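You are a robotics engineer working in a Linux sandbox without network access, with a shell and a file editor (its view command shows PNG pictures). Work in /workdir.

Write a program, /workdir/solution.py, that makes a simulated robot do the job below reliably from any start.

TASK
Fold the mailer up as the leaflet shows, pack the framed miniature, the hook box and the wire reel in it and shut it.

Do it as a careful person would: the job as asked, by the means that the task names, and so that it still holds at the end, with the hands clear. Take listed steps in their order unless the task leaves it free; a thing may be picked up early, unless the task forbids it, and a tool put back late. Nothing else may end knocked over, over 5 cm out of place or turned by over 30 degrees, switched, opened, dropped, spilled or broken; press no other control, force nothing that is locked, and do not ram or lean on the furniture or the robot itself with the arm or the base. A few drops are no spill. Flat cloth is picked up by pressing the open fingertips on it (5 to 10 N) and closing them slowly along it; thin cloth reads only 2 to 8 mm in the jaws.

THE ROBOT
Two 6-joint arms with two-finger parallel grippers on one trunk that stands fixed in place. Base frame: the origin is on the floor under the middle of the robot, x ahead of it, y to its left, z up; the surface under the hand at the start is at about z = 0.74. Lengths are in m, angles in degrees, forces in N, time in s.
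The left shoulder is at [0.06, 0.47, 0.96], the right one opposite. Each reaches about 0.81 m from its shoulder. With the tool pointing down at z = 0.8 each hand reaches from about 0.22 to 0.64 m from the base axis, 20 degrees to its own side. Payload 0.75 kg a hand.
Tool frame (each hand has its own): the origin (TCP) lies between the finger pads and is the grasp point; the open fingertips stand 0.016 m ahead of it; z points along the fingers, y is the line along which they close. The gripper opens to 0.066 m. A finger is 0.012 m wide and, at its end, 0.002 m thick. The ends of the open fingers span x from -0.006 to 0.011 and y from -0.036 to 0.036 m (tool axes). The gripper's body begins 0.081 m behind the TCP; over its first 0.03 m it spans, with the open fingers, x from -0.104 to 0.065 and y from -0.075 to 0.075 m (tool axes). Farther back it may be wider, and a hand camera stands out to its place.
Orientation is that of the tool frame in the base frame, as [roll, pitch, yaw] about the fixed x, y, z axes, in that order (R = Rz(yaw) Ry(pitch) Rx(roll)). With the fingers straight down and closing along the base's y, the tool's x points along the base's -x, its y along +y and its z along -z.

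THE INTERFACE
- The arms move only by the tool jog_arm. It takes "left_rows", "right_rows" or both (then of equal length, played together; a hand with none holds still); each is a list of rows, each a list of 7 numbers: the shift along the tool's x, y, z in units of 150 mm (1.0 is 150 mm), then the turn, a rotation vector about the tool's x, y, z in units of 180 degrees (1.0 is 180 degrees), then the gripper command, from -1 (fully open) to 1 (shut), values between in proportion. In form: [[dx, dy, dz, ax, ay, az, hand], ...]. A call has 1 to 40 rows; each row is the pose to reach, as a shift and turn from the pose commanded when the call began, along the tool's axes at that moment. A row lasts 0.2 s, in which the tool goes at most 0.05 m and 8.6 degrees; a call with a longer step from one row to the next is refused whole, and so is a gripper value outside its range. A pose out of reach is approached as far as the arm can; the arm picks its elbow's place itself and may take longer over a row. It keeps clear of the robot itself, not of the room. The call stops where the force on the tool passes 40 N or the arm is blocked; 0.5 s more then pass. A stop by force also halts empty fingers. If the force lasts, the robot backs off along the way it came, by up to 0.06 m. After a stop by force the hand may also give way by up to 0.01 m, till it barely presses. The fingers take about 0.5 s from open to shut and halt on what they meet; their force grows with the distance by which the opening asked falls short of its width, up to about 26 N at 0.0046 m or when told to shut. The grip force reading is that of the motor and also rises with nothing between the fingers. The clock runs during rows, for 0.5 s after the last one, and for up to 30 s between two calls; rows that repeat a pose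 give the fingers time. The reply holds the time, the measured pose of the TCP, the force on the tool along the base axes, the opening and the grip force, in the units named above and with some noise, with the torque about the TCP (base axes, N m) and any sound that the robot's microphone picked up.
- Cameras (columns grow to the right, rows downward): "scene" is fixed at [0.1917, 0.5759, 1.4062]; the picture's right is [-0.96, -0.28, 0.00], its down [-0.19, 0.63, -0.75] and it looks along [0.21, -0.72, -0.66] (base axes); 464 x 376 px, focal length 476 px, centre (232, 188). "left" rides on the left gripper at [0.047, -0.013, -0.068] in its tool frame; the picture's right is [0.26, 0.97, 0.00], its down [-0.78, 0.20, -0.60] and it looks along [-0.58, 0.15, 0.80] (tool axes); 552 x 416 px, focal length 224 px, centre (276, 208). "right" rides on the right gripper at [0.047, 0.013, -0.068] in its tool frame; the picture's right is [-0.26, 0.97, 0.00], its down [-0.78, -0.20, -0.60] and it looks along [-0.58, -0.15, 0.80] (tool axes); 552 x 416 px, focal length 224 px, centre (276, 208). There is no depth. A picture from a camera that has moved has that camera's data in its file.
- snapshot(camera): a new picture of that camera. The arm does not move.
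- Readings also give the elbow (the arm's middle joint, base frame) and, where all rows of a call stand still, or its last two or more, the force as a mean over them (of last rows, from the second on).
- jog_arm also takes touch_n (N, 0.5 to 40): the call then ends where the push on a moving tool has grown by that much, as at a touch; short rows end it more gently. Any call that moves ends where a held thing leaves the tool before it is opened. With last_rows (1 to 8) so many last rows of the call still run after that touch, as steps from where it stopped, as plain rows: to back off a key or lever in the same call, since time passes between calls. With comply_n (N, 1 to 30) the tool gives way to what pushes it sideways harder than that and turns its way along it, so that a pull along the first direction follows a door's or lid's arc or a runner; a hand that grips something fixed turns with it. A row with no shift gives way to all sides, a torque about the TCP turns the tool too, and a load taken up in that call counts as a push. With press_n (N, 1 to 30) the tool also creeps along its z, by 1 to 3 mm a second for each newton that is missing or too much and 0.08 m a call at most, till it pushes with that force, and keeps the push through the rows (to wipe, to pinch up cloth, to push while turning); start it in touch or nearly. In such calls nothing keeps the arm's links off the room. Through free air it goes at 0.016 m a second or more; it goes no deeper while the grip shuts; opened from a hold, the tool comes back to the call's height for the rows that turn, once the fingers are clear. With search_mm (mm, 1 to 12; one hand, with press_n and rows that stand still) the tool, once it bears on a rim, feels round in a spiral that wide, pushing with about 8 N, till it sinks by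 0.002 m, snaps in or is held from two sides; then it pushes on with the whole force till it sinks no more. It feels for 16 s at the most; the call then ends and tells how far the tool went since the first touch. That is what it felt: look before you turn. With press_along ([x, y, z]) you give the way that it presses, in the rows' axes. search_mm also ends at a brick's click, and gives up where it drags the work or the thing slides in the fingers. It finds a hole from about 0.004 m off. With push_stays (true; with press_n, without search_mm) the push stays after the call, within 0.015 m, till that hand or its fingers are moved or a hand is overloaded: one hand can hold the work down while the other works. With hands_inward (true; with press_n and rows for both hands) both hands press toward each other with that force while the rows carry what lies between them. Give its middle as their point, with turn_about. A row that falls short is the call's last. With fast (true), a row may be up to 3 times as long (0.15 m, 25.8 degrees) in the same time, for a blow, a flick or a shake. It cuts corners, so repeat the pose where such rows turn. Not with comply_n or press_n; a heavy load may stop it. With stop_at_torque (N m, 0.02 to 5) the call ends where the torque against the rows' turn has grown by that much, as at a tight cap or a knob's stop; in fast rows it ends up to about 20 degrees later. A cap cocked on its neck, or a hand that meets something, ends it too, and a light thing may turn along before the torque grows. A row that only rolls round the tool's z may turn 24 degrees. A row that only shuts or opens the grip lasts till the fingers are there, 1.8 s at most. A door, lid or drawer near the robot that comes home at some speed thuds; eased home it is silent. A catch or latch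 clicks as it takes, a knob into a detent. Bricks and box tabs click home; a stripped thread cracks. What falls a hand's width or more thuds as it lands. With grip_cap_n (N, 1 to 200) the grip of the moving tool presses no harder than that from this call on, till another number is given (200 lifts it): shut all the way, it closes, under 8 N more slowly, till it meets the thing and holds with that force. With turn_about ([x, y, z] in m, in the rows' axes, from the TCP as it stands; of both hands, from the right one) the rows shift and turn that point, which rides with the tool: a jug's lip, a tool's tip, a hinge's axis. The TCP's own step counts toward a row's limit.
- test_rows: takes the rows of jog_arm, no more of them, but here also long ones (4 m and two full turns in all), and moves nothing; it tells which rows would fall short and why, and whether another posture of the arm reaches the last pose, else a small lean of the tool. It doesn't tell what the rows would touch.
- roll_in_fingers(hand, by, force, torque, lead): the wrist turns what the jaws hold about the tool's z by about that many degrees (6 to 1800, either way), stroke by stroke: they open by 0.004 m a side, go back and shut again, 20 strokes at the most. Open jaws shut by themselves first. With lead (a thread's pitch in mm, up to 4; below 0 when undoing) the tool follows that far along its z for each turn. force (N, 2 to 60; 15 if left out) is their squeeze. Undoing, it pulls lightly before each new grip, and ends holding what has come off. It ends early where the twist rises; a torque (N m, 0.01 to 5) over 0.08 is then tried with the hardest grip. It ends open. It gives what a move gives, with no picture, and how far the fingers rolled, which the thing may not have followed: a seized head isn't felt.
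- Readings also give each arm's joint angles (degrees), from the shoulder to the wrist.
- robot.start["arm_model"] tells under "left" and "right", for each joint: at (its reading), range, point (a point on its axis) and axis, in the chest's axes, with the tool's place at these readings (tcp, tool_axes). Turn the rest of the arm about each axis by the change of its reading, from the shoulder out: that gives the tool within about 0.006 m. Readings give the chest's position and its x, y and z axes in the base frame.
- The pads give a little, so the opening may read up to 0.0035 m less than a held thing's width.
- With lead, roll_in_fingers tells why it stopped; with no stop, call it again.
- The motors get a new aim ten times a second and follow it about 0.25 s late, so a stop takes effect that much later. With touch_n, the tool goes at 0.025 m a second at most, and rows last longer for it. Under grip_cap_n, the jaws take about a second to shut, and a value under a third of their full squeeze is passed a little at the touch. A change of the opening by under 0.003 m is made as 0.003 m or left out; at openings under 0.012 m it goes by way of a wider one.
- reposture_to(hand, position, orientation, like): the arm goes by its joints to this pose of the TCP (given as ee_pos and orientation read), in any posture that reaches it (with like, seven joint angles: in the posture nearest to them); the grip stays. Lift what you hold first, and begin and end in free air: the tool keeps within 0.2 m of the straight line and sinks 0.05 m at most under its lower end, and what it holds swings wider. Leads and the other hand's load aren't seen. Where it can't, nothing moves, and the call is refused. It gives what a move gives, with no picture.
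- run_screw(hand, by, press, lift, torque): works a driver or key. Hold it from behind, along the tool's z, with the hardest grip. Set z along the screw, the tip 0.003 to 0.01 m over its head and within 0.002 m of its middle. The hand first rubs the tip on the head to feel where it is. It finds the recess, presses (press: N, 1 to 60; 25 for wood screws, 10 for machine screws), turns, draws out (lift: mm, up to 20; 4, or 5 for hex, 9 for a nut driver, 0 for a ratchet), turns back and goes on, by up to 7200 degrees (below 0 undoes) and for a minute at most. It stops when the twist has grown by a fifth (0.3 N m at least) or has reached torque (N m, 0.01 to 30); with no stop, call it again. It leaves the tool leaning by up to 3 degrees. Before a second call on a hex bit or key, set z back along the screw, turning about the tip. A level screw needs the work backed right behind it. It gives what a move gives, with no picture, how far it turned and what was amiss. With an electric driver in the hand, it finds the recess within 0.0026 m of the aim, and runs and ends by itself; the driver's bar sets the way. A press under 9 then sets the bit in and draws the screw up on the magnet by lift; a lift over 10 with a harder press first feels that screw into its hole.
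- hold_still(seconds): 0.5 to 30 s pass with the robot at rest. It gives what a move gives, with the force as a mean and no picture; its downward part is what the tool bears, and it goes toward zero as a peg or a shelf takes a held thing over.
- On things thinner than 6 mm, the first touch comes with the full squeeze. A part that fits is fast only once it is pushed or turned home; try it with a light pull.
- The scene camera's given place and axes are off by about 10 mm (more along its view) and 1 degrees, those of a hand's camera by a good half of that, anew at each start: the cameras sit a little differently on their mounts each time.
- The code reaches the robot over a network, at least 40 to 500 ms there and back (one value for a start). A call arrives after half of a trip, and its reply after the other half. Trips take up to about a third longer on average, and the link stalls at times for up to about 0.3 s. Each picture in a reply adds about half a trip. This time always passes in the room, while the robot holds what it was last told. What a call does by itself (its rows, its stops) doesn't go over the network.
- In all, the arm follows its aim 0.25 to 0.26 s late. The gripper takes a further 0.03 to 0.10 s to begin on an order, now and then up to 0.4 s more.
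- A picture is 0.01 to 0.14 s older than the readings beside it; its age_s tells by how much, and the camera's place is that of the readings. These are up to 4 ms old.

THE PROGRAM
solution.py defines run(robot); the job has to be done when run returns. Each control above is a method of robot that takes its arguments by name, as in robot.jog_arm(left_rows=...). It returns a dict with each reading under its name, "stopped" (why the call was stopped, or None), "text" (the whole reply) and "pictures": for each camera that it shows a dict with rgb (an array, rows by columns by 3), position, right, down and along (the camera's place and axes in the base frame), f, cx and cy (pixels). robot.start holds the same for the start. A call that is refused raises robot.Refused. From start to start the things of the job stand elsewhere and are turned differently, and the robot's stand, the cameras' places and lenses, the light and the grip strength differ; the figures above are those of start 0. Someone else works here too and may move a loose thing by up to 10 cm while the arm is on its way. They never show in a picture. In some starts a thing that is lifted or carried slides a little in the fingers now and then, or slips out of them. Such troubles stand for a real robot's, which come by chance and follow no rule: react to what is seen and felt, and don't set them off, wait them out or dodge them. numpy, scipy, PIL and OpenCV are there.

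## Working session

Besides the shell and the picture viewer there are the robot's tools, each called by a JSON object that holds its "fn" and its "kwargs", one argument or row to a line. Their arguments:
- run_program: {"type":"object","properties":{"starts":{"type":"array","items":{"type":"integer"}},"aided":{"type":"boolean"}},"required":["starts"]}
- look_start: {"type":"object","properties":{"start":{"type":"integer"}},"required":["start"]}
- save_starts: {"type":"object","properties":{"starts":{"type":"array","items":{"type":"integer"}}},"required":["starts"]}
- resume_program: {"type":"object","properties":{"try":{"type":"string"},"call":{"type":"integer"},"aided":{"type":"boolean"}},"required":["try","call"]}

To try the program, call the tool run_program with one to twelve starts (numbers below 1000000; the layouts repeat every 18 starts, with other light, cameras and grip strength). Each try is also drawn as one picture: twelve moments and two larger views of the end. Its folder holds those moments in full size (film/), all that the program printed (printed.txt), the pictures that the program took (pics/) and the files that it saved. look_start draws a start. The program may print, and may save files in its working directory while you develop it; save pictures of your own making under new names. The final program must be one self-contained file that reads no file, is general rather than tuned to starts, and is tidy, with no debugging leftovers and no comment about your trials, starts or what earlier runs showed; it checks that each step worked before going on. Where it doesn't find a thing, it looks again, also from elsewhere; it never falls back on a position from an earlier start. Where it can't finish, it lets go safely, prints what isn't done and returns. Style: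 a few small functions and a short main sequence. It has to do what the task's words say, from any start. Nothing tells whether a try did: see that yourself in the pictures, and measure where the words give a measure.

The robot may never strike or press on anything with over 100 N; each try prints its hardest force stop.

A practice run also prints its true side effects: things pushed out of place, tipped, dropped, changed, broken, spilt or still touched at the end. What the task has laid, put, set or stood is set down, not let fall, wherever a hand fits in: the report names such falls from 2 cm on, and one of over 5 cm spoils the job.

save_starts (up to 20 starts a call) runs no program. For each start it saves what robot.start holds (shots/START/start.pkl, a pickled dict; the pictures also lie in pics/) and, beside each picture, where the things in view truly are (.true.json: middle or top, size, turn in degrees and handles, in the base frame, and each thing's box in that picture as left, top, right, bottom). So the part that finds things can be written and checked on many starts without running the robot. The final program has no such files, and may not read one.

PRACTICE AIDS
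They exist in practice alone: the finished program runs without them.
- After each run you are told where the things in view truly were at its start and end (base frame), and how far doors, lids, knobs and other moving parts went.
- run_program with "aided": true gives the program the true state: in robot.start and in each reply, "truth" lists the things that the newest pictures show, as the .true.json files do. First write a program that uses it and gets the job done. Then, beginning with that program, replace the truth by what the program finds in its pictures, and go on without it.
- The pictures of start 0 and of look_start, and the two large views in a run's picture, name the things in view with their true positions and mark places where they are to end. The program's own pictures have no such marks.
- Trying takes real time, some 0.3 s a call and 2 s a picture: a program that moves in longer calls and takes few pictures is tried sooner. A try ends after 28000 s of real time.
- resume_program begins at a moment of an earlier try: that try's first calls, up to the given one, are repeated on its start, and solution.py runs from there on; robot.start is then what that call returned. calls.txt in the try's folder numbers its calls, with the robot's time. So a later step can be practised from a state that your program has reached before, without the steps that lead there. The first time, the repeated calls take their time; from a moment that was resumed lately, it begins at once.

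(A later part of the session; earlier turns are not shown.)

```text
truly, at the end (base frame, m): mailer middle [0.381, -0.018, 0.741], turned -90.0 degrees; framed miniature middle [0.385, 0.016, 0.751], turned 179.0 degrees; mailer inside top [0.385, -0.018, 0.743], turned -90.0 degrees; hook box middle [0.412, -0.053, 0.751], turned -91.0 degrees; wire reel middle [0.362, -0.055, 0.751], turned -79.0 degrees; mailer right wall top middle [0.381, -0.119, 0.805], turned to 78.6 degrees (shut 90.0, open 0.0); mailer left wall top middle [0.381, 0.082, 0.805], turned to 78.9 degrees (shut 90.0, open 0.0); mailer right outer wall middle [0.381, -0.122, 0.773], turned to 89.7 degrees (shut 90.0, open 0.0); mailer left outer wall middle [0.381, 0.085, 0.773], turned to 89.7 degrees (shut 90.0, open 0.0); mailer right inner wall middle [0.381, -0.115, 0.775], turned to 100.7 degrees (shut 90.0, open 0.0); mailer left inner wall middle [0.381, 0.078, 0.775], turned to 100.4 degrees (shut 90.0, open 0.0); mailer right lid wing middle [0.382, -0.107, 0.779], turned to 99.0 degrees (shut 90.0, open 0.0); mailer left lid wing middle [0.382, 0.07, 0.779], turned to 97.7 degrees (shut 90.0, open 0.0); mailer lid middle [0.381, -0.018, 0.802], turned to 91.5 degrees (shut 90.0, open 0.0); mailer front wall middle [0.326, -0.019, 0.773], turned to 89.3 degrees (shut 90.0, open 0.0); mailer tuck flap middle [0.329, -0.019, 0.772], turned to 88.1 degrees (shut 90.0, open 0.0)
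truly, parts that move: mailer right inner wall turns from 90 (shut) to 0 (open) degrees: 0 at the start, 0 to 109 on the way, 100.7 at the end; mailer right wall top turns from 90 (shut) to 0 (open) degrees: 0 at the start, -0.1 to 87 on the way, 78.6 at the end; mailer front wall turns from 90 (shut) to 0 (open) degrees: 0 at the start, 0 to 141.8 on the way, 89.3 at the end; mailer right back ear turns from 90 (shut) to 0 (open) degrees: 0 at the start, 0 to 156.4 on the way, 89.5 at the end; mailer right outer wall turns from 90 (shut) to 0 (open) degrees: -0 at the start, -0.1 to 90.5 on the way, 89.7 at the end; mailer left front ear turns from 90 (shut) to 0 (open) degrees: -0 at the start, -14.2 to 153 on the way, 89.5 at the end; mailer right lid wing turns from 90 (shut) to 0 (open) degrees: 0 at the start, 0 to 167.7 on the way, 99 at the end; mailer right front ear turns from 90 (shut) to 0 (open) degrees: -0 at the start, -14.2 to 151 on the way, 89.5 at the end

start 248: the program ran to its end; ended at 1621 s after 814 calls; force stops 0; side effects: none; picture: runs/079_start248/film.png
truly, at the start (base frame, m): mailer middle [0.412, -0.097, 0.741], turned -129.0 degrees; framed miniature middle [0.705, 0.265, 0.748], turned 75.0 degrees; mailer inside top [0.415, -0.099, 0.743], turned -129.0 degrees; hook box middle [0.404, -0.448, 0.748], turned 110.0 degrees; wire reel middle [0.568, -0.389, 0.748], turned 67.0 degrees; mailer right lid wing middle [0.473, -0.292, 0.741], turned to 0.0 degrees (shut 90.0, open 0.0); mailer right back ear middle [0.401, -0.246, 0.741], turned to 0.0 degrees (shut 90.0, open 0.0); mailer front wall middle [0.346, -0.043, 0.741], turned to 0.0 degrees (shut 90.0, open 0.0); mailer right inner wall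 middle [0.285, -0.256, 0.741], turned to 0.0 degrees (shut 90.0, open 0.0); mailer right wall top middle [0.306, -0.229, 0.741], turned to 0.0 degrees (shut 90.0, open 0.0); mailer right outer wall middle [0.328, -0.202, 0.741], turned to -0.0 degrees (shut 90.0, open 0.0); mailer left front ear middle [0.424, 0.053, 0.741], turned to -0.0 degrees (shut 90.0, open 0.0); mailer right front ear middle [0.269, -0.141, 0.741], turned to -0.0 degrees (shut 90.0, open 0.0); mailer lid middle [0.544, -0.202, 0.741], turned to -0.0 degrees (shut 90.0, open 0.0); mailer tuck flap middle [0.607, -0.252, 0.741], turned to -0.0 degrees (shut 90.0, open 0.0); mailer back wall middle [0.479, -0.15, 0.741], turned to -0.0 degrees (shut 90.0, open 0.0)
truly, at the end (base frame, m): mailer middle [0.367, -0.013, 0.741], turned -90.0 degrees; framed miniature middle [0.367, 0.024, 0.751], turned 1.0 degrees; mailer inside top [0.371, -0.013, 0.743], turned -90.0 degrees; hook box middle [0.4, -0.048, 0.751], turned -90.0 degrees; wire reel middle [0.352, -0.05, 0.751], turned 91.0 degrees; mailer right wall top middle [0.367, -0.113, 0.805], turned to 80.8 degrees (shut 90.0, open 0.0); mailer left wall top middle [0.367, 0.088, 0.805], turned to 79.9 degrees (shut 90.0, open 0.0); mailer right front ear middle [0.337, -0.113, 0.772], turned to 89.5 degrees (shut 90.0, open 0.0); mailer right outer wall middle [0.367, -0.116, 0.773], turned to 89.6 degrees (shut 90.0, open 0.0); mailer left outer wall middle [0.367, 0.091, 0.773], turned to 89.6 degrees (shut 90.0, open 0.0); mailer right inner wall middle [0.367, -0.109, 0.775], turned to 98.5 degrees (shut 90.0, open 0.0); mailer right lid wing middle [0.369, -0.102, 0.779], turned to 96.0 degrees (shut 90.0, open 0.0); mailer left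 inner wall middle [0.367, 0.084, 0.775], turned to 99.3 degrees (shut 90.0, open 0.0); mailer left lid wing middle [0.368, 0.076, 0.779], turned to 97.5 degrees (shut 90.0, open 0.0); mailer right back ear middle [0.397, -0.113, 0.771], turned to 89.5 degrees (shut 90.0, open 0.0); mailer lid middle [0.368, -0.013, 0.802], turned to 91.5 degrees (shut 90.0, open 0.0)
truly, parts that move: mailer right lid wing turns from 90 (shut) to 0 (open) degrees: 0 at the start, -0.2 to 163.3 on the way, 96 at the end; mailer right back ear turns from 90 (shut) to 0 (open) degrees: 0 at the start, 0 to 158.8 on the way, 89.5 at the end; mailer front wall turns from 90 (shut) to 0 (open) degrees: 0 at the start, 0 to 141.2 on the way, 89.3 at the end; mailer right inner wall turns from 90 (shut) to 0 (open) degrees: 0 at the start, 0 to 110.4 on the way, 98.5 at the end; mailer right wall top turns from 90 (shut) to 0 (open) degrees: 0 at the start, 0 to 91.2 on the way, 80.8 at the end; mailer right outer wall turns from 90 (shut) to 0 (open) degrees: -0 at the start, -0.1 to 90.5 on the way, 89.6 at the end; mailer left front ear turns from 90 (shut) to 0 (open) degrees: -0 at the start, -13.1 to 150.1 on the way, 89.5 at the end; mailer right front ear turns from 90 (shut) to 0 (open) degrees: -0 at the start, -13.1 to 152.5 on the way, 89.5 at the end
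the right arm does not reach

start 254: the program ran to its end; ended at 1541 s after 757 calls; force stops 0; side effects: none; picture: runs/079_start254/film.png
truly, at the start (base frame, m): mailer middle [0.348, -0.009, 0.741], turned -86.0 degrees; framed miniature middle [0.528, 0.241, 0.748], turned 60.0 degrees; mailer inside top [0.352, -0.008, 0.743], turned -86.0 degrees; hook box middle [0.414, -0.351, 0.748], turned -44.0 degrees; wire reel middle [0.52, -0.318, 0.748], turned -110.0 degrees; mailer left outer wall middle [0.339, 0.126, 0.741], turned to -0.0 degrees (shut 90.0, open 0.0); mailer left wall top middle [0.336, 0.161, 0.741], turned to 0.0 degrees (shut 90.0, open 0.0); mailer left back ear middle [0.423, 0.121, 0.741], turned to 0.0 degrees (shut 90.0, open 0.0); mailer left front ear middle [0.255, 0.109, 0.741], turned to -0.0 degrees (shut 90.0, open 0.0); mailer right inner wall middle [0.363, -0.212, 0.741], turned to 0.0 degrees (shut 90.0, open 0.0); mailer left inner wall middle [0.334, 0.195, 0.741], turned to 0.0 degrees (shut 90.0, open 0.0); mailer right wall top middle [0.36, -0.178, 0.741], turned to 0.0 degrees (shut 90.0, open 0.0); mailer right outer wall middle [0.358, -0.143, 0.741], turned to -0.0 degrees (shut 90.0, open 0.0); mailer back wall middle [0.434, -0.003, 0.741], turned to -0.0 degrees (shut 90.0, open 0.0); mailer front wall middle [0.263, -0.015, 0.741], turned to 0.0 degrees (shut 90.0, open 0.0); mailer right back ear middle [0.441, -0.126, 0.741], turned to 0.0 degrees (shut 90.0, open 0.0)
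truly, at the end (base frame, m): mailer middle [0.374, -0.018, 0.741], turned -91.0 degrees; framed miniature middle [0.375, 0.017, 0.751], turned -179.0 degrees; mailer inside top [0.378, -0.018, 0.743], turned -91.0 degrees; hook box middle [0.404, -0.055, 0.751], turned 89.0 degrees; wire reel middle [0.356, -0.061, 0.751], turned -106.0 degrees; mailer right wall top middle [0.373, -0.118, 0.805], turned to 81.7 degrees (shut 90.0, open 0.0); mailer left wall top middle [0.375, 0.082, 0.805], turned to 81.4 degrees (shut 90.0, open 0.0); mailer right outer wall middle [0.373, -0.121, 0.773], turned to 89.6 degrees (shut 90.0, open 0.0); mailer left outer wall middle [0.375, 0.086, 0.773], turned to 89.6 degrees (shut 90.0, open 0.0); mailer right inner wall middle [0.373, -0.114, 0.775], turned to 97.6 degrees (shut 90.0, open 0.0); mailer right lid wing middle [0.374, -0.107, 0.779], turned to 96.5 degrees (shut 90.0, open 0.0); mailer left inner wall middle [0.374, 0.079, 0.775], turned to 97.9 degrees (shut 90.0, open 0.0); mailer left lid wing middle [0.376, 0.071, 0.779], turned to 96.6 degrees (shut 90.0, open 0.0); mailer right back ear middle [0.402, -0.118, 0.771], turned to 89.5 degrees (shut 90.0, open 0.0); mailer lid middle [0.374, -0.018, 0.802], turned to 91.5 degrees (shut 90.0, open 0.0); mailer front wall middle [0.319, -0.017, 0.773], turned to 89.4 degrees (shut 90.0, open 0.0)
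truly, parts that move: mailer left outer wall turns from 90 (shut) to 0 (open) degrees: -0 at the start, -0.1 to 90.4 on the way, 89.6 at the end; mailer left wall top turns from 90 (shut) to 0 (open) degrees: 0 at the start, 0 to 91.1 on the way, 81.4 at the end; mailer left back ear turns from 90 (shut) to 0 (open) degrees: 0 at the start, 0 to 153.4 on the way, 89.5 at the end; mailer left front ear turns from 90 (shut) to 0 (open) degrees: -0 at the start, -18.3 to 154.9 on the way, 89.5 at the end; mailer right inner wall turns from 90 (shut) to 0 (open) degrees: 0 at the start, 0 to 105.5 on the way, 97.6 at the end; mailer left inner wall turns from 90 (shut) to 0 (open) degrees: 0 at the start, 0 to 110.3 on the way, 97.9 at the end; mailer right wall top turns from 90 (shut) to 0 (open) degrees: 0 at the start, 0 to 88.7 on the way, 81.7 at the end; mailer right outer wall turns from 90 (shut) to 0 (open) degrees: -0 at the start, -0.1 to 90.4 on the way, 89.6 at the end

start 255: the program ran to its end; ended at 1838 s after 808 calls; force stops 0; side effects: none; picture: runs/079_start255/film.png
truly, at the start (base frame, m): mailer middle [0.351, -0.139, 0.741], turned -87.0 degrees; framed miniature middle [0.48, 0.224, 0.748], turned 70.0 degrees; mailer inside top [0.355, -0.139, 0.743], turned -87.0 degrees; hook box middle [0.345, -0.463, 0.748], turned 5.0 degrees; wire reel middle [0.267, -0.407, 0.748], turned 126.0 degrees; mailer left front ear middle [0.261, -0.019, 0.741], turned to -0.0 degrees (shut 90.0, open 0.0); mailer left outer wall middle [0.345, -0.004, 0.741], turned to -0.0 degrees (shut 90.0, open 0.0); mailer left wall top middle [0.343, 0.031, 0.741], turned to 0.0 degrees (shut 90.0, open 0.0); mailer left inner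 wall middle [0.341, 0.065, 0.741], turned to 0.0 degrees (shut 90.0, open 0.0); mailer front wall middle [0.266, -0.143, 0.741], turned to 0.0 degrees (shut 90.0, open 0.0); mailer left back ear middle [0.429, -0.011, 0.741], turned to 0.0 degrees (shut 90.0, open 0.0); mailer back wall middle [0.436, -0.135, 0.741], turned to -0.0 degrees (shut 90.0, open 0.0); mailer right inner wall middle [0.36, -0.343, 0.741], turned to 0.0 degrees (shut 90.0, open 0.0); mailer left lid wing middle [0.515, -0.016, 0.741], turned to 0.0 degrees (shut 90.0, open 0.0); mailer right wall top middle [0.359, -0.309, 0.741], turned to 0.0 degrees (shut 90.0, open 0.0); mailer right front ear middle [0.273, -0.267, 0.741], turned to -0.0 degrees (shut 90.0, open 0.0)
truly, at the end (base frame, m): mailer middle [0.367, -0.013, 0.741], turned -91.0 degrees; framed miniature middle [0.369, 0.022, 0.751], turned -180.0 degrees; mailer inside top [0.371, -0.013, 0.743], turned -91.0 degrees; hook box middle [0.398, -0.049, 0.751], turned 90.0 degrees; wire reel middle [0.345, -0.05, 0.751], turned -113.0 degrees; mailer right wall top middle [0.366, -0.113, 0.805], turned to 83.5 degrees (shut 90.0, open 0.0); mailer left wall top middle [0.368, 0.087, 0.805], turned to 78.4 degrees (shut 90.0, open 0.0); mailer right outer wall middle [0.366, -0.117, 0.773], turned to 89.6 degrees (shut 90.0, open 0.0); mailer left outer wall middle [0.368, 0.09, 0.773], turned to 89.7 degrees (shut 90.0, open 0.0); mailer right inner wall middle [0.366, -0.11, 0.774], turned to 95.8 degrees (shut 90.0, open 0.0); mailer right lid wing middle [0.368, -0.104, 0.779], turned to 94.1 degrees (shut 90.0, open 0.0); mailer left inner wall middle [0.368, 0.083, 0.775], turned to 100.8 degrees (shut 90.0, open 0.0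); mailer left lid wing middle [0.369, 0.076, 0.779], turned to 97.3 degrees (shut 90.0, open 0.0); mailer right back ear middle [0.396, -0.114, 0.771], turned to 89.5 degrees (shut 90.0, open 0.0); mailer lid middle [0.368, -0.013, 0.802], turned to 91.5 degrees (shut 90.0, open 0.0); mailer front wall middle [0.313, -0.013, 0.773], turned to 89.4 degrees (shut 90.0, open 0.0)
truly, parts that move: mailer left front ear turns from 90 (shut) to 0 (open) degrees: -0 at the start, -11.2 to 153.2 on the way, 89.5 at the end; mailer left outer wall turns from 90 (shut) to 0 (open) degrees: -0 at the start, -0.1 to 92.1 on the way, 89.7 at the end; mailer left wall top turns from 90 (shut) to 0 (open) degrees: 0 at the start, -0.1 to 84.4 on the way, 78.4 at the end; mailer left inner wall turns from 90 (shut) to 0 (open) degrees: 0 at the start, -0.1 to 111.6 on the way, 100.8 at the end; mailer front wall turns from 90 (shut) to 0 (open) degrees: 0 at the start, 0 to 140.3 on the way, 89.4 at the end; mailer left back ear turns from 90 (shut) to 0 (open) degrees: 0 at the start, 0 to 157.9 on the way, 89.7 at the end; mailer back wall turns from 90 (shut) to 0 (open) degrees: -0 at the start, -0 to 91.2 on the way, 91 at the end; mailer right inner wall turns from 90 (shut) to 0 (open) degrees: 0 at the start, 0 to 105.2 on the way, 95.8 at the end
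TIPPED
5 TROUBLE the right front ear panel is not bent far enough
```

```bash
cd /workdir && ls && cat lg.sh && W=220 ./lg.sh 079_start189 3 | head -150
```

```text
an1.py
an2.py
an3.py
an4.py
an5.py
an6.py
an7.py
build.sh
cal.pkl
cal.py
calib0.py
calib1.py
calib2.py
calib3.py
chk.py
clr.py
clr2.py
dry.py
e1.py
e10.py
e11.py
e12.py
e13.py
e14.py
e15.py
e16.py
e17.py
e18.py
e19.py
e2.py
e20.py
e21.py
e3.py
e4.py
e5.py
e6.py
e7.py
e8.py
e9.py
ed.py
fake.py
feas.py
kin.py
lg.sh
lib0.py
lib1.py
lib2.py
lk.py
mk.sh
model.py
mont.py
off.py
ops.py
pics
plot.py
res.sh
runs
shots
solution.py
src
src_058
src_059
src_064
src_065
src_066b
src_074
src_075
src_076
src_079
st.py
start0
t1.py
t2.py
t3.py
t4.py
t5.py
t6.py
t7.py
t8.py
t9.py
th.py
tips.py
v
vis.py
x1.py
#!/bin/bash
# lg.sh RUN FROM [TO]: log without the parking moves
sed -n "/===== $2/,/===== ${3:-99}/p" runs/$1/log.txt | grep -vE "^[0-9]+ t[0-9]+ [a-z_]+/park/(go|travel|settle)( [LR]\[[^ ]*\] e[^ ]* F[^ ]* w[0-9]+)? *$" | grep -vE "draw_back/(go|jaws) [LR][^ ]* e[^ ]* F[^ ]* w[0-9]+ *$" | grep -vE "/travel [LR][^ ]* e\[-?[0-3],-?[0-3],-?[0-3]\] F[^ ]* w[0-9]+ *$" | sed -E 's/^([0-9]+) t[0-9]+ ([a-z_<>]+\/)?/\1 /' | cut -c1-${W:-170}
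# ===== 3 start the front and back walls
168 more_views/snap 
# look err [-0.4 -1.1 -0.9] 
170 press/go L[0,47,13] e[0,2,-2] F[0,2,2] w0 
171 press/go L[0,45,3] e[0,0,0] F[2,-2,20] w0 
173 more_views/snap 
# look err [-0.1 -0.5 -0.8] 
175 pinch/go R[87,-100,21] e[0,0,-1] F[1,0,2] w37 
176 pinch/jaws R[87,-100,20] e[0,0,-1] F[1,0,2] w10 
177 pinch/jaws R[87,-99,20] e[-1,1,-1] F[2,1,5] w2 Rbe=89
178 steer_back_wall/go R[45,-100,39] e[-1,0,0] F[1,1,2] w2 back=69 M[4,3,0,1,0]
179 bend_back_wall/wait L[-2,45,3] e[-1,0,0] F[2,-3,19] w0 R[44,-100,39] e[-1,0,0] F[2,2,3] w2 
180 steer_back_wall/go R[65,-100,38] e[-1,0,-1] F[-3,-3,-1] w2 lid=-2 back=38
182 draw_back/jaws R[65,-101,38] e[-1,-1,-1] F[-2,-2,1] w34 back=34
187 more_views/snap 
# look err [-0.8 -1.1 -0.6] 
191 pinch/go R[66,-99,35] e[-1,1,-1] F[0,0,2] w37 
192 pinch/jaws R[66,-99,34] e[-2,1,-2] F[-2,-2,1] w10 
193 pinch/jaws R[65,-99,34] e[-2,1,-2] F[0,-1,2] w2 
194 slide_to/go R[112,-77,35] e[0,0,-1] F[-5,-3,1] w2 M[54,28,-1,2,0]
201 more_views/snap 
# look err [-0.4 -0.8 -0.5] 
203 more_views/snap 
# look err [-0.6 -0.5 -0.4] 
205 pinch/go R[67,-99,35] e[-1,1,-1] F[0,0,2] w37 
206 pinch/jaws R[67,-99,35] e[-1,1,-1] F[1,2,2] w10 
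207 pinch/jaws R[67,-99,35] e[-1,1,-1] F[2,1,4] w2 
209 press/go L[-89,26,14] e[0,1,-1] F[0,-1,2] w0 
210 press/go L[-90,28,4] e[-1,3,1] F[0,1,20] w0 
211 steer_back_wall/go R[40,-101,84] e[56,-1,-41] F[-2,-2,0] w0 !stopped in row 11 (right hand): the held thing left the tool; the commanded pose is now the measured one back=32
212 recover/go L[-89,26,4] e[0,1,1] F[-1,1,22] w0 M[5,3,1,2,0]
213 steer_back_wall/go R[-15,-100,123] e[0,0,-2] F[2,3,-2] w0 
214 start_front_wall/wait L[-89,26,4] e[-1,1,1] F[0,1,22] w0 R[-16,-100,123] e[0,0,-2] F[3,3,-2] w0 
215 steer_back_wall/go R[34,-99,92] e[1,1,-1] F[-4,-3,1] w0 
220 steer_back_wall/go R[69,-99,35] e[1,1,-1] F[-6,-2,1] w0 Rbe=79 M[14,3,1,30,31]
226 more_views/snap 
229 more_views/snap 
# look err [-5.3  1.1 -0.4] Rbe 91/79 front 55/0 WRONG
233 more_views/snap 
# look err [-5.7 -1.3 -0.6] front 55/0 Rbe 91/79 WRONG
235 press/go L[-24,44,14] e[-2,-1,-1] F[-2,2,2] w0 M[2,6,1,2,0]
236 press/go L[-23,44,5] e[-1,-1,2] F[3,-2,20] w0 
238 more_views/snap 
241 more_views/snap 
# look err [-0.1 -0.2 -0.4] front 56/0 back -1/31 Rbe 91/79 
246 pinch/go R[89,-100,21] e[1,0,0] F[0,0,4] w37 back=22
247 pinch/jaws R[87,-99,20] e[-1,1,-1] F[3,1,3] w9 Rbe=81
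248 pinch/jaws R[87,-99,20] e[-1,1,-1] F[4,1,5] w2 Rbe=90
249 steer_back_wall/go R[41,-102,40] e[9,-2,6] F[3,0,5] w2 !right hand out of reach, approached as far as the arm can: row 24 (row 24: the arm would meet the robot's body; short by 0.005 m and 6.0 degrees) back=92 M[1,3,
250 fall_short/settle 
# PRINT the right arm does not reach
252 draw_back/jaws R[41,-102,40] e[0,0,0] F[0,1,0] w34 back=42
253 draw_back/go R[34,-104,39] e[61,-2,-18] F[1,3,-5] w34 !right hand out of reach, approached as far as the arm can: row 1 (row 1: the arm would meet the robot's body; short by 0.008 m and 0.0 degrees) 
254 fall_short/settle 
# PRINT 3 TROUBLE the right arm does not reach
255 park/go L[-24,42,129] e[-4,-2,-1] F[0,-1,-4] w0 lid=0
259 draw_back/go R[34,-104,40] e[68,-1,-18] F[1,1,-2] w34 !right hand out of reach, approached as far as the arm can: row 1 (row 1: the arm would meet the robot's body; short by 0.016 m and 0.0 degrees) 
260 fall_short/settle 
# PRINT the right arm does not reach
264 more_views/snap 
# look err [-1.1  0.2 -1. ] 
266 press/go L[-1,48,10] e[-1,3,-5] F[-1,1,1] w0 
267 press/go L[0,45,4] e[0,0,1] F[2,-2,20] w0 M[5,3,1,1,0]
271 more_views/snap 
# look err [-0.4 -0.1 -0.9] 
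273 press/go L[-23,44,15] e[-1,-1,0] F[-1,3,2] w0 
274 press/go L[-23,44,5] e[-1,-1,2] F[2,-2,19] w0 
276 more_views/snap 
# look err [-0.6 -0.3 -0.6] front 56/0 
278 pinch/go R[60,-100,37] e[0,0,-1] F[1,0,2] w37 back=40
279 pinch/jaws R[59,-101,34] e[-2,-1,-4] F[2,1,0] w10 
280 pinch/jaws R[58,-100,34] e[-3,1,-4] F[-3,-1,0] w2 
281 steer_back_wall/go R[26,-101,26] e[-3,-1,-3] F[0,0,-1] w2 Rbe=89 back=91 M[2,4,-1,1,0]
282 bend_back_wall/wait L[-25,44,5] e[-2,-2,2] F[1,-1,22] w0 R[26,-101,26] e[-3,-1,-3] F[0,1,1] w2 
283 steer_back_wall/go R[49,-101,35] e[-4,-1,-4] F[-5,-3,0] w2 back=50
285 draw_back/jaws R[53,-102,35] e[0,-2,-4] F[-1,-1,0] w34 back=46
290 more_views/snap 
# look err [-0.5 -1.  -0.4] front 56/0 
# state Lbe=92 Rbe=90 back=46 spot [365.2 -70.3  -1.6] cpu 5
# ===== 4 raise the front wall
294 more_views/snap 
# look err [-0.9 -0.  -0.6] 
296 press/go L[27,30,11] e[-1,2,-4] F[1,0,2] w0 
297 press/go L[27,29,3] e[-1,1,0] F[0,1,23] w0 M[6,3,1,1,0]
299 more_views/snap 
# look err [-0.3 -0.5 -0.5] front 56/0 
301 fold_front_wall/go R[-76,-63,37] e[-1,-1,-1] F[1,0,3] w66 
302 over_bend/go R[-5,-62,29] e[0,0,0] F[-3,-3,2] w14 
303 over_bend/wait L[26,30,3] e[-1,1,0] F[0,0,23] w0 R[-4,-61,29] e[1,1,0] F[-2,-2,2] w14 
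304 over_bend/go R[-44,-61,54] e[-1,1,1] F[-2,-4,2] w50 
308 more_views/snap 
# look err [ 0.7 -0.6 -0.5] 
310 fold_front_wall/go R[-84,-65,15] e[-2,-3,-3] F[0,-1,2] w66 
311 over_bend/go R[-5,-61,29] e[0,1,0] F[-3,-2,2] w14 
312 over_bend/wait L[26,30,3] e[-1,1,0] F[1,0,22] w0 R[-3,-61,29] e[2,1,1] F[-2,-1,2] w14 
313 over_bend/go R[-45,-61,54] e[-2,1,0] F[-2,-3,1] w50 
317 more_views/snap 
# look err [ 0.2 -0.6 -0.5] 
319 fold_front_wall/go R[-82,-62,18] e[-1,0,0] F[0,0,2] w66 
320 over_bend/go R[-5,-62,29] e[0,0,1] F[-3,-3,2] w14 
321 over_bend/wait L[26,30,3] e[-1,1,0] F[0,0,21] w0 R[-4,-62,29] e[1,0,1] F[-3,-1,2] w14 
322 over_bend/go R[-44,-61,54] e[0,1,0] F[-1,-4,1] w50 
326 more_views/snap 
# look err [ 0.4 -0.4 -0.5] 
# PRINT 4 TROUBLE the front panel is not bent far enough
335 more_views/snap 
# look err [-1.  -0.6 -0.6] Rfe -6/0 
337 press/go L[27,30,11] e[-1,2,-4] F[0,1,3] w0 
338 press/go L[28,28,3] e[0,0,0] F[3,-3,22] w0 M[6,3,1,1,0]
340 more_views/snap 
# look err [-0.  -0.9 -0.5] 
342 fold_front_wall/go R[-84,-65,16] e[-2,-3,-2] F[-1,-2,2] w66 
343 over_bend/go R[-5,-62,28] e[0,0,-1] F[-3,-3,2] w14 
344 over_bend/wait L[26,30,3] e[0,0,0] F[1,-3,22] w0 R[-4,-62,28] e[1,0,-1] F[-2,-1,1] w14 
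345 over_bend/go R[-44,-61,53] e[-1,1,0] F[-2,-4,0] w50 
349 more_views/snap 
# look err [-0.3 -0.7 -0.4] 
351 fold_front_wall/go R[-83,-63,17] e[-1,-1,-1] F[1,0,2] w66 
352 over_bend/go R[-4,-62,28] e[1,0,-1] F[-3,-2,2] w14 
353 over_bend/wait L[26,30,3] e[0,0,0] F[2,-1,21] w0 R[-3,-62,28] e[2,0,-1] F[-2,-1,1] w14 
354 over_bend/go R[-44,-61,54] e[-1,1,0] F[-2,-4,1] w50 
358 more_views/snap 
# look err [-0.3 -0.6 -0.4] 
360 fold_front_wall/go R[-82,-63,17] e[-1,-1,-1] F[2,0,1] w66 
361 over_bend/go R[-4,-62,28] e[0,0,-1] F[-3,-2,1] w14 
362 over_bend/wait L[26,30,3] e[-1,0,0] F[2,-2,22] w0 R[-3,-62,28] e[2,0,-1] F[-2,-1,1] w14 
363 over_bend/go R[-44,-61,53] e[-1,1,-1] F[-3,-3,2] w50 
367 more_views/snap 
# look err [-0.4 -0.7 -0.4] 
# PRINT 4 TROUBLE the front panel is not bent far enough
376 more_views/snap 
# look err [-1.4 -0.4 -0.6] Rfe -5/0 
378 press/go L[26,29,11] e[-2,1,-4] F[-1,1,1] w0 
379 press/go L[26,28,3] e[-2,0,0] F[0,1,22] w0 
381 more_views/snap 
# look err [ 0.5 -1.1 -0.4] 
383 fold_front_wall/go R[-83,-63,17] e[-1,-1,-1] F[2,1,1] w66 
384 over_bend/go R[-4,-62,28] e[1,0,0] F[-4,-2,2] w14 
385 over_bend/wait L[24,30,3] e[-2,0,0] F[0,2,23] w0 R[-3,-61,28] e[2,1,0] F[-2,-1,2] w14 M[4,4,1,1,0]
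386 over_bend/go R[-44,-61,53] e[-1,1,0] F[-2,-2,1] w50 
390 more_views/snap 
# look err [ 0.6 -0.  -0.4] 
392 fold_front_wall/go R[-82,-62,17] e[0,0,-1] F[0,1,3] w66 
393 over_bend/go R[-4,-63,29] e[1,-1,0] F[-4,-3,2] w14 
394 over_bend/wait L[24,30,3] e[-2,0,0] F[-1,2,24] w0 R[-3,-62,28] e[2,0,-1] F[-2,-2,1] w14 
395 over_bend/go R[-44,-61,53] e[-1,1,0] F[-2,-4,1] w50 
399 more_views/snap 
# look err [-0.6 -0.5 -0.4] front 6/0 
401 fold_front_wall/go R[-82,-62,17] e[0,0,-1] F[1,1,3] w66 
402 over_bend/go R[-4,-63,28] e[1,-1,0] F[-4,-1,2] w14 
```

```bash
cd /workdir && wc -l src/*.py && cat src/p3*.py
```

```text
  128 src/dev.py
  366 src/p1.py
  440 src/p2.py
  418 src/p3.py
  437 src/p4.py
   46 src/stub.py
 1835 total


# ---------------------------------------------------------------- holding

def finger(p, R, gap, sign, force=(0, 0, 0)):
    """The waypoint that puts one fingertip (the one toward sign * tool y) at p."""
    return p - sign * gap / 2 * R[:, 1], R, gap, force


def press(arm, p, R, force, gap=0):
    """Come from above and press on something with the fingertips."""
    arm.travel(vec(p[0], p[1], 125), R, gap)
    arm.go((p + 12 * Z,))
    arm.go((p,), (p, R, gap, -force * Z), step=5)
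    if abs(arm.lag()[2]) > 7:
        raise Trouble('the fingertips do not rest where they should')


def hold_base(arm, x=-2, y=25, lean=6, tilt=24):
    p = vec(x, y * arm.side, CARD)
    press(arm, p, arm.hand(tilt, arm.lean_to_reach(p, tilt, lean)), 17)


def pinch(arm, p, R, thickness, force=0):
    """Come along the fingers and take an upright piece of card between the pads; p is the grasp point."""
    p = p + 8 * R[:, 2]
    arm.travel(p - 70 * R[:, 2], R, thickness + 34)
    arm.go((p,), step=12)
    arm.jaws(thickness + 7)
    arm.jaws(0)
    if not thickness - 2.2 < arm.width < thickness + 3:
        raise Trouble('no card between the fingers')
    if force:
        arm.go((p, R, 0, -force * Z))


def hold_side_wall(arm, force=10):
    pinch(arm, vec(-22, arm.side * WALL_Y, 48), arm.hand(0, 24), 9.5, force)


def check_hold(arm):
    if arm.push.any() and arm.lag()[2] < -10:
        raise Trouble(f'the {arm.name} hand has lost its hold')


def let_go(arm):
    if arm.width > 1:
        arm.draw_back(70, max(arm.gap, 34))
    elif not arm.push.any():
        arm.draw_back(70)
    arm.park()


# ---------------------------------------------------------------- folding

def lift_flap(arm, hinge, radius, top, creep=0):
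    """Raise a flap that lies flat by pushing on its edge with the outer finger; it keeps part of the bend."""
    s = arm.side

    def at(r, angle, force=0, down=0, tilt=9):
        out, lean = vec(0, *polar(1, angle) * (s, 1)), arm.lean_to_reach(hinge + s * Y * (0.8 * radius - 33), tilt)
        return finger(hinge + r * out + lean / 12 * Z, arm.hand(tilt, lean), OPEN, s, -force * out - down * Z)

    p, R = at(radius + 7, 0)[:2]
    arm.travel(p + 100 * Z, R, OPEN)
    arm.go((p + 8 * Z,))
    arm.go((p,), at(radius + 7, 0, 0, 5), at(radius, 0, 7, 5), step=3)
    # The fingertip keeps its hold only if it sits right down in the corner between the edge and the table.
    for force, down in ((0, 10), (9, 10), (9, 0)):
        arm.go(at(radius, 0, force, down))
    arm.go(*[at(radius - creep * a / top, a, 9) for a in np.linspace(0, top, 6)[1:]], step=3)
    arm.job.wait(3)
    arm.go(*[at(radius + 8, a) for a in (top, 0.6 * top, 0.3 * top)], at(radius + 8, 4, tilt=30), step=6)


def over_bend(arm, arc, start, top):
    """Follow an arc of waypoints to the top angle, let the crease set, and ease off."""
    arm.go(*[arc(a) for a in np.linspace(start, top, 11)], step=8)
    arm.job.wait(6)
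    arm.go(*[arc(a) for a in np.linspace(top, 75, 6)[1:]], step=10)


def fold_back_ear(arm):
    s, hinge = arm.side, vec(80, arm.side * EAR_Y, 0)
    leans = [arm.lean_to_reach(hinge + vec(0, y * s, z), tilt) for y, z, tilt in ((5, 0, 32), (-50, 20, 20))]

    def arc(a):
        y, z = polar(36, a) + polar(CARD / 2, a - 90)
        R = arm.hand(np.interp(a, [45, 100], [32, 20]), np.interp(a, [15, 100], leans))
        return finger(hinge + vec(0, s * y, z + CARD / 2), R, np.interp(a, [70, 110], [OPEN, 30]), s)

    p, R = finger(hinge + vec(0, 56 * s, 3 + leans[0] / 12), arm.hand(32, leans[0]), OPEN, s)[:2]
    if arm.job.angles[arm.name + ' back ear'] < 10:
        lift_flap(arm, hinge, 48, 40)
    else:
        arm.travel(p + 100 * Z, R, OPEN)
    arm.go((p, R), (p - 16 * s * Y,), step=5)
    over_bend(arm, arc, 15, 158)
    arm.park()


def ear_grasp(arm, back, lean, swing=0):
    """The grasp on a back ear when the back wall stands at that angle and the base is swung up about its front edge."""
    turn = rot(Y, -swing)
    x, z = polar(45, back + 38)
    R = turn @ arm.hand(0, lean)
    return vec(-BASE_X, 0, CARD / 2) + turn @ vec(2 * BASE_X + x, arm.side * EAR_Y, z), R


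def steer_back_wall(arm, lean, *stages):
    """With an ear in the fingers, go through (back wall angle, swing) pairs; lean is the hand's with the wall flat."""
    ways = []
    for a, b in zip(stages, stages[1:]):
        for back, swing in np.linspace(a, b, 7)[1:]:
            p, R = ear_grasp(arm, back, lean + back, swing)
            ways.append((p + 8 * R[:, 2], R))
    arm.go(*ways, step=7)


def apart(a, b):
    """How much two spots differ for the arms' reach."""
    return np.linalg.norm(np.subtract(a, b) * (3, 1, 4))


def better_spot(job, angles, span=255):
    """The spot nearest to WORK_SPOT to which the mailer, so bent and with that span kept free, slides without touching anything."""
    free = job.table.copy()
    for name, spot in job.things.items():
        paint(free, thing_slabs(name, spot), 0, 0)
    room = room_map(free)
    points = np.concatenate(mailer_slabs((0, 0, 0), angles), 1)[0, ::3] - TABLE * Z
    points = np.vstack([points, span * Y, -span * Y])

    def score(spot):
        path = map(placed, np.linspace(job.spot, spot, 7)[1:])
        tight = sum(max(0, 12 - room_at(room, points @ axes.T + origin).min()) for axes, origin in path)
        return -apart(spot, WORK_SPOT) - 5 * tight

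    return max((climb(score, start, vec(3, 3, 1), (8, 4, 2, 1)) for start in (job.spot, vec(*WORK_SPOT))), key=lambda r: r[0])[1]


def slide_to(arm, spot):
    """Slide the mailer, which this hand holds, to another spot on the table."""
    job, (p, R) = arm.job, arm.pose(arm.goal)
    path = map(placed, np.linspace(job.spot, spot, 7)[1:])
    arm.go(*[(*arm.in_frame(axes @ p + origin, axes @ R), None, arm.push) for axes, origin in path], step=10)
    job.spot = vec(*spot)


def drag_blank(arm):
    """Press the flat blank with both open fingertips and draw it nearer."""
    p = vec(0, 0, CARD)
    press(arm, p, arm.hand(0, arm.lean_to_reach(p, 0)), 7, OPEN)
    slide_to(arm, better_spot(arm.job, {}))
    arm.park()


def take_back_ear(arm):
    """Gives the lean that the hand would have with the back wall flat."""
    back = arm.job.angles['back']
    lean = arm.lean_to_reach(ear_grasp(arm, back, 0)[0], 0, -14)
    pinch(arm, *ear_grasp(arm, back, lean), CARD)
    return lean - back


def bend_back_wall(arm, top):
    lean = take_back_ear(arm)
    steer_back_wall(arm, lean, (arm.job.angles['back'], 0), (top, 0))
    arm.job.wait(5)
    steer_back_wall(arm, lean, (top, 0), (0.57 * top, 0))
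    let_go(arm)


def start_front_wall(arm):
    """The front wall lies too near the robot to be lifted: it is held down, and the rest is swung up instead."""
    other, back = arm.job.other(arm), arm.job.angles['back']
    lean = take_back_ear(arm)
    press(other, vec(-89, 25 * other.side, CARD), other.hand(15, 3, -90 * other.side), 16)
    steer_back_wall(arm, lean, (back, 0), (back - 6, 58))
    arm.job.wait(5)
    steer_back_wall(arm, lean, (back - 6, 58), (back, 31))
    other.draw_back(110)
    other.park()
    steer_back_wall(arm, lean, (back, 31), (back, 0))
    let_go(arm)


def fold_front_wall(arm):
    def arc(a):
        x, z = polar(50, a) + polar(CARD / 2, a - 90)
        R = arm.hand(np.interp(a, [50, 100], [0, 20]), np.interp(a, [60, 110], [14, 0]), 90 * arm.side)
        return finger(vec(-BASE_X - x, 62 * arm.side, z + CARD / 2), R, np.interp(a, [60, 110], [OPEN, 14]), -arm.side)

    start = max(8, arm.job.angles['front'] - 24)
    p, R = arc(start)[:2]
    arm.travel(p + vec(-10, 0, 90), R, OPEN)
    arm.go((p + vec(-10, 0, 3),))
    over_bend(arm, arc, start, 149)
    arm.park()


def start_side_flap(arm):
    lift_flap(arm, vec(-2, 169 * arm.side, 0), 65, 62, creep=2)
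    arm.park()


def front_grasp(arm, angle):
    x, z = polar(48, angle)
    return vec(-BASE_X - x, 55 * arm.side, z + CARD / 2), rot(Y, angle - 90) @ arm.hand(18, 0, 90 * arm.side)


def steer_front_wall(arm, angle):
    p, R = front_grasp(arm, angle)
    arm.go((p + 8 * R[:, 2], R, 0, arm.push), (p + 8 * R[:, 2], R, 0, -10 * Z), step=4)
    arm.job.angles['front'] = angle


def hold_front_wall(arm):
    """Hold the wall just short of upright, so that its ears swing in clear of the base."""
    pinch(arm, *front_grasp(arm, arm.job.angles['front']), CARD)
    steer_front_wall(arm, 83)


def fold_front_ear(arm):
    s = arm.side
    R = arm.hand(8, arm.lean_to_reach(vec(-35, 70 * s, 36), 8, 2))

    def arc(a):
        y, x = polar(34, a) + polar(12, a - 90)
        return vec(x - 58, s * (EAR_Y + y), 36), R, 0

    arm.travel(arc(-20)[0] + 85 * Z, R, 0)
    arm.go(arc(-20))
    over_bend(arm, arc, 0, 158)
    arm.park()


def raise_back_wall(arm):
    """Hold the wall just short of upright, for it would spring back, and past upright it is in the side wall's way."""
    steer_back_wall(arm, take_back_ear(arm) - 4, (arm.job.angles['back'], 0), (91, 0))
    arm.go((*arm.pose(arm.goal), None, -6 * Z))
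    arm.job.angles['back'] = 86


def raise_side_wall(arm):
    s = arm.side
    lean = arm.lean_to_reach(vec(-2, 200 * s, 20), 30)

    def at(y, z, tilt, least=0):
        return finger(vec(-2, s * y, z), arm.hand(tilt, max(least, lean)), OPEN, s)

    arm.travel(*at(245, 100, 30)[:3])
    arm.go(at(243, 3, 30))
    path = [at(222, 8, 30), at(208, 27, 28), at(188, 46, 25), at(150, 68, 16, 8), at(115, 84, 8, 21), at(82, 82, 4, 24)]
    arm.go(*path, step=8)
    arm.job.wait(4)
    arm.go(path[4], path[3], at(175, 95, 5, 20), at(180, 140, 0, 20), step=10)
    arm.park()


def crease_wall_top(arm):
    """Press the inner wall down right beside the wall top, or only the inner wall's own crease would bend."""
    R = arm.hand(5, 18, 90 * arm.side)

    def at(y, z, inward=0, down=0):
        return vec(-2, arm.side * y, z), R, 0, vec(0, -arm.side * inward, -down)

    arm.travel(*at(185, 130)[:3])
    arm.go(at(175, 55))
    arm.go(at(106, 77), at(103, 73), at(102, 68, 4, 6), at(100, 66.5, 7, 11), at(99, 66.5, 9, 17), at(99, 66.5, 10, 25), step=4)
    arm.go(at(99, 66.5, 10, 25 + np.clip(27 - arm.force[2], 0, 7)))
    arm.job.wait(6)
    arm.go(at(100, 72), at(135, 80), at(175, 75), at(185, 130), step=12)
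    arm.park()


def astride(arm, y, z, down=0, rock=0):
    """A waypoint with a finger on either side of this arm's side wall."""
    return vec(-2, arm.side * y, z), rot(X, arm.side * rock) @ arm.hand(0, 24), None, -down * Z


def rock_wall(arm, z, most):
    """Pinch the double wall at that height and rock the hand inward, so that its pads shear the tabs home."""
    arm.go(astride(arm, 98, z), step=4)
    arm.jaws(4)
    arm.go(*[astride(arm, WALL_Y + a / 8, z, 9 + a / 2, a) for a in np.linspace(0, most, 5)], step=2)
    arm.job.wait(2)
    arm.go(astride(arm, WALL_Y + 2, arm.pose()[0][2], 0, most))


def roll_wall(arm):
    """Roll the inner wall over between the jaws."""
    def outer(y, z, gap, tilt, lean=24):
        return finger(vec(-2, arm.side * y, z), arm.hand(tilt, lean), gap, arm.side)

    lean = arm.lean_to_reach(vec(-2, 170 * arm.side, 60), 20, 12)
    arm.travel(*outer(240, 110, OPEN, 20, lean)[:3])
    arm.go(outer(235, 46, OPEN, 20, lean))
    arm.go(outer(177, 54, OPEN, 20, max(lean, 16)), outer(137, 50, OPEN, 20, 23), outer(120, 50, 56, 20), outer(104, 51, 46, 20),
           outer(104, 43, 40, 14), outer(104, 32, 36, 6), outer(105, 20, 34, 0), step=6)
    for gap, y, z in ((25, 91, 21), (15, 95, 24)):
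        arm.go(astride(arm, y, z), step=4)
        arm.jaws(gap)
    for z, most in ((48, 16), (53, 18), (51, 22)):
        rock_wall(arm, z, most)
        if 'click' in arm.job.heard:
            break
        arm.jaws(15)
    arm.draw_back(70, 50)
    arm.park()


def press_wall_top(arm, force):
    p = vec(0, arm.side * (WALL_Y - 1), WALL_HEIGHT)
    R = arm.hand(45, arm.lean_to_reach(p, 45, 10))
    arm.travel(p - 60 * R[:, 2], R, 0)
    arm.go((p + 10 * Z,))
    arm.go((p,), (p, R, 0, -force * Z), step=4)


# ---------------------------------------------------------------- the lid

def hold_wall_top(arm):
    """Lay the side of the fingers flat across a side wall, clear of the lid; their tips would dig into the card."""
    p, R = vec(0, arm.side * (WALL_Y - 2), WALL_HEIGHT + 5), arm.hand(70, 0, 90 * arm.side)
    arm.travel(p + vec(0, 60 * arm.side, 45), R, 0)
    arm.go((p + 12 * Z,))
    arm.go((p,), (p, R, 0, -14 * Z), step=4)
    check_hold(arm)


def turn_flap(arm, name, p, R, top):
    """Pinch a flap of the upright lid and turn it about its crease; p and R are the grasp as on the flat blank."""
    def at(angle, deeper=8):
        turn, shift = panel_frames(arm.job.angles | {'back': 90, name: angle})[name]
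        return turn @ (p + deeper * R[:, 2]) + shift, turn @ R

    start = arm.job.angles[name]
    pinch(arm, *at(start, 0), CARD)
    arm.go(*map(at, np.linspace(start, top, 11)[1:]), step=8)
    arm.job.wait(4)
    arm.go(*map(at, np.linspace(top, 0.6 * top, 5)[1:]), step=8)
    let_go(arm)


def crease_tuck(arm):
    turn_flap(arm, 'tuck', vec(258, 72 * arm.side, 0), rot(Y, 90) @ arm.hand(68, 0, -90 * arm.side), 100)


def crease_wing(arm):
    """A mere push on the uncreased wing would turn the whole box."""
    turn_flap(arm, arm.name + ' wing', vec(175, 136 * arm.side, 0), rot(Y, 90) @ arm.hand(27, 0, 90 * arm.side), 80)


def fold_wing(arm):
    s = arm.side

    def arc(a):
        y, x = polar(36, a) + polar(np.interp(a, [0, 60], [8, 3]), a - 90)
        R = arm.hand(50, np.interp(a, [0, 60, 160], [-12, 0, 30]))
        return vec(BASE_X - x, s * (LID_Y + y), 100), R, 0

    p, R = arc(-22)[:2]
    arm.travel(p + vec(0, 70 * s, 70), R, 0)
    arm.go((p + vec(0, 45 * s, 0),), arc(-22))
    over_bend(arm, arc, 0, 166)
    arm.draw_back(70)
    arm.park()


def on_lid(arm, lid, back=20):
    """A point on the lid's outer face, so far back from the tuck flap's crease, and toward the hand that holds the box."""
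    return LID_HINGE + rot(Y, -lid) @ vec(CARD / 2, -15 * arm.side, LID_LENGTH - back)


def tip_lid(arm):
    """Push the lid over from behind, so that it rests leaning over the box."""
    R = arm.hand(32, 0, 90 * arm.side)
    arm.travel(on_lid(arm, -18) + 110 * Z, R, 0)
    arm.go((on_lid(arm, -18),))
    arm.go(*[(on_lid(arm, a),) for a in np.linspace(-10, 66, 9)], step=8)
    arm.job.wait(5)
    arm.go(*[(on_lid(arm, a),) for a in (50, 35, 20)], (on_lid(arm, 20) + 70 * Z,), step=12)
    arm.park()


def shut_lid(arm):
    """Cradle the lid's front edge between the fingers, squeeze the tuck flap in behind the front wall, and press."""
    s, start = arm.side, np.clip(arm.job.angles['lid'] + 5, 42, 56)

    def push(lid, lean, gap=OPEN, force=(0, 0, 0)):
        return finger(on_lid(arm, lid), arm.hand(14, lean, 90 * s), gap, s, force)

    def cradle(lid, tuck, force=0):
        across = on_lid(arm, lid) - on_lid(arm, lid, 0) - rot(Y, -lid) @ (rot(Y, -tuck) @ vec(CARD / 2, 0, 38) - X * CARD / 2)
        return push(lid, np.degrees(np.arctan2(across[2], across[0])), np.linalg.norm(across), force * X)

    p, R, gap, _ = cradle(start, 45)
    arm.travel(p + 60 * Z, R, gap)
    arm.go((p,), step=8)
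    arm.go(*[cradle(start, tuck) for tuck in (65, 80, 95, 110)], step=3)
    for force in 1.1, 2.2, 3.3:
        arm.go(cradle(start, 122, force), step=3)
        arm.go(*[cradle(lid, 122 - max(0, lid - 60), force) for lid in np.linspace(start, 68, 4)[1:]], step=5)
        if arm.lag()[2] < 11:
            break
    else:
        arm.go(cradle(start, 122), cradle(start, 45), step=8)
        raise Trouble('the tuck flap does not go in behind the front wall')
    arm.go(push(70, 35, 55), push(74, 10), push(80, -10), push(90, -14), push(92, -14, force=-3 * Z), step=5)
    arm.job.wait(12)
    arm.go(push(85, -14), push(70, -14), step=4)
    arm.park()


def hold_lid(arm):
    """This also tells a lid that is right down from one that is nearly shut, which the pictures can't."""
    press(arm, on_lid(arm, 91), arm.hand(15, 15), 8)
```

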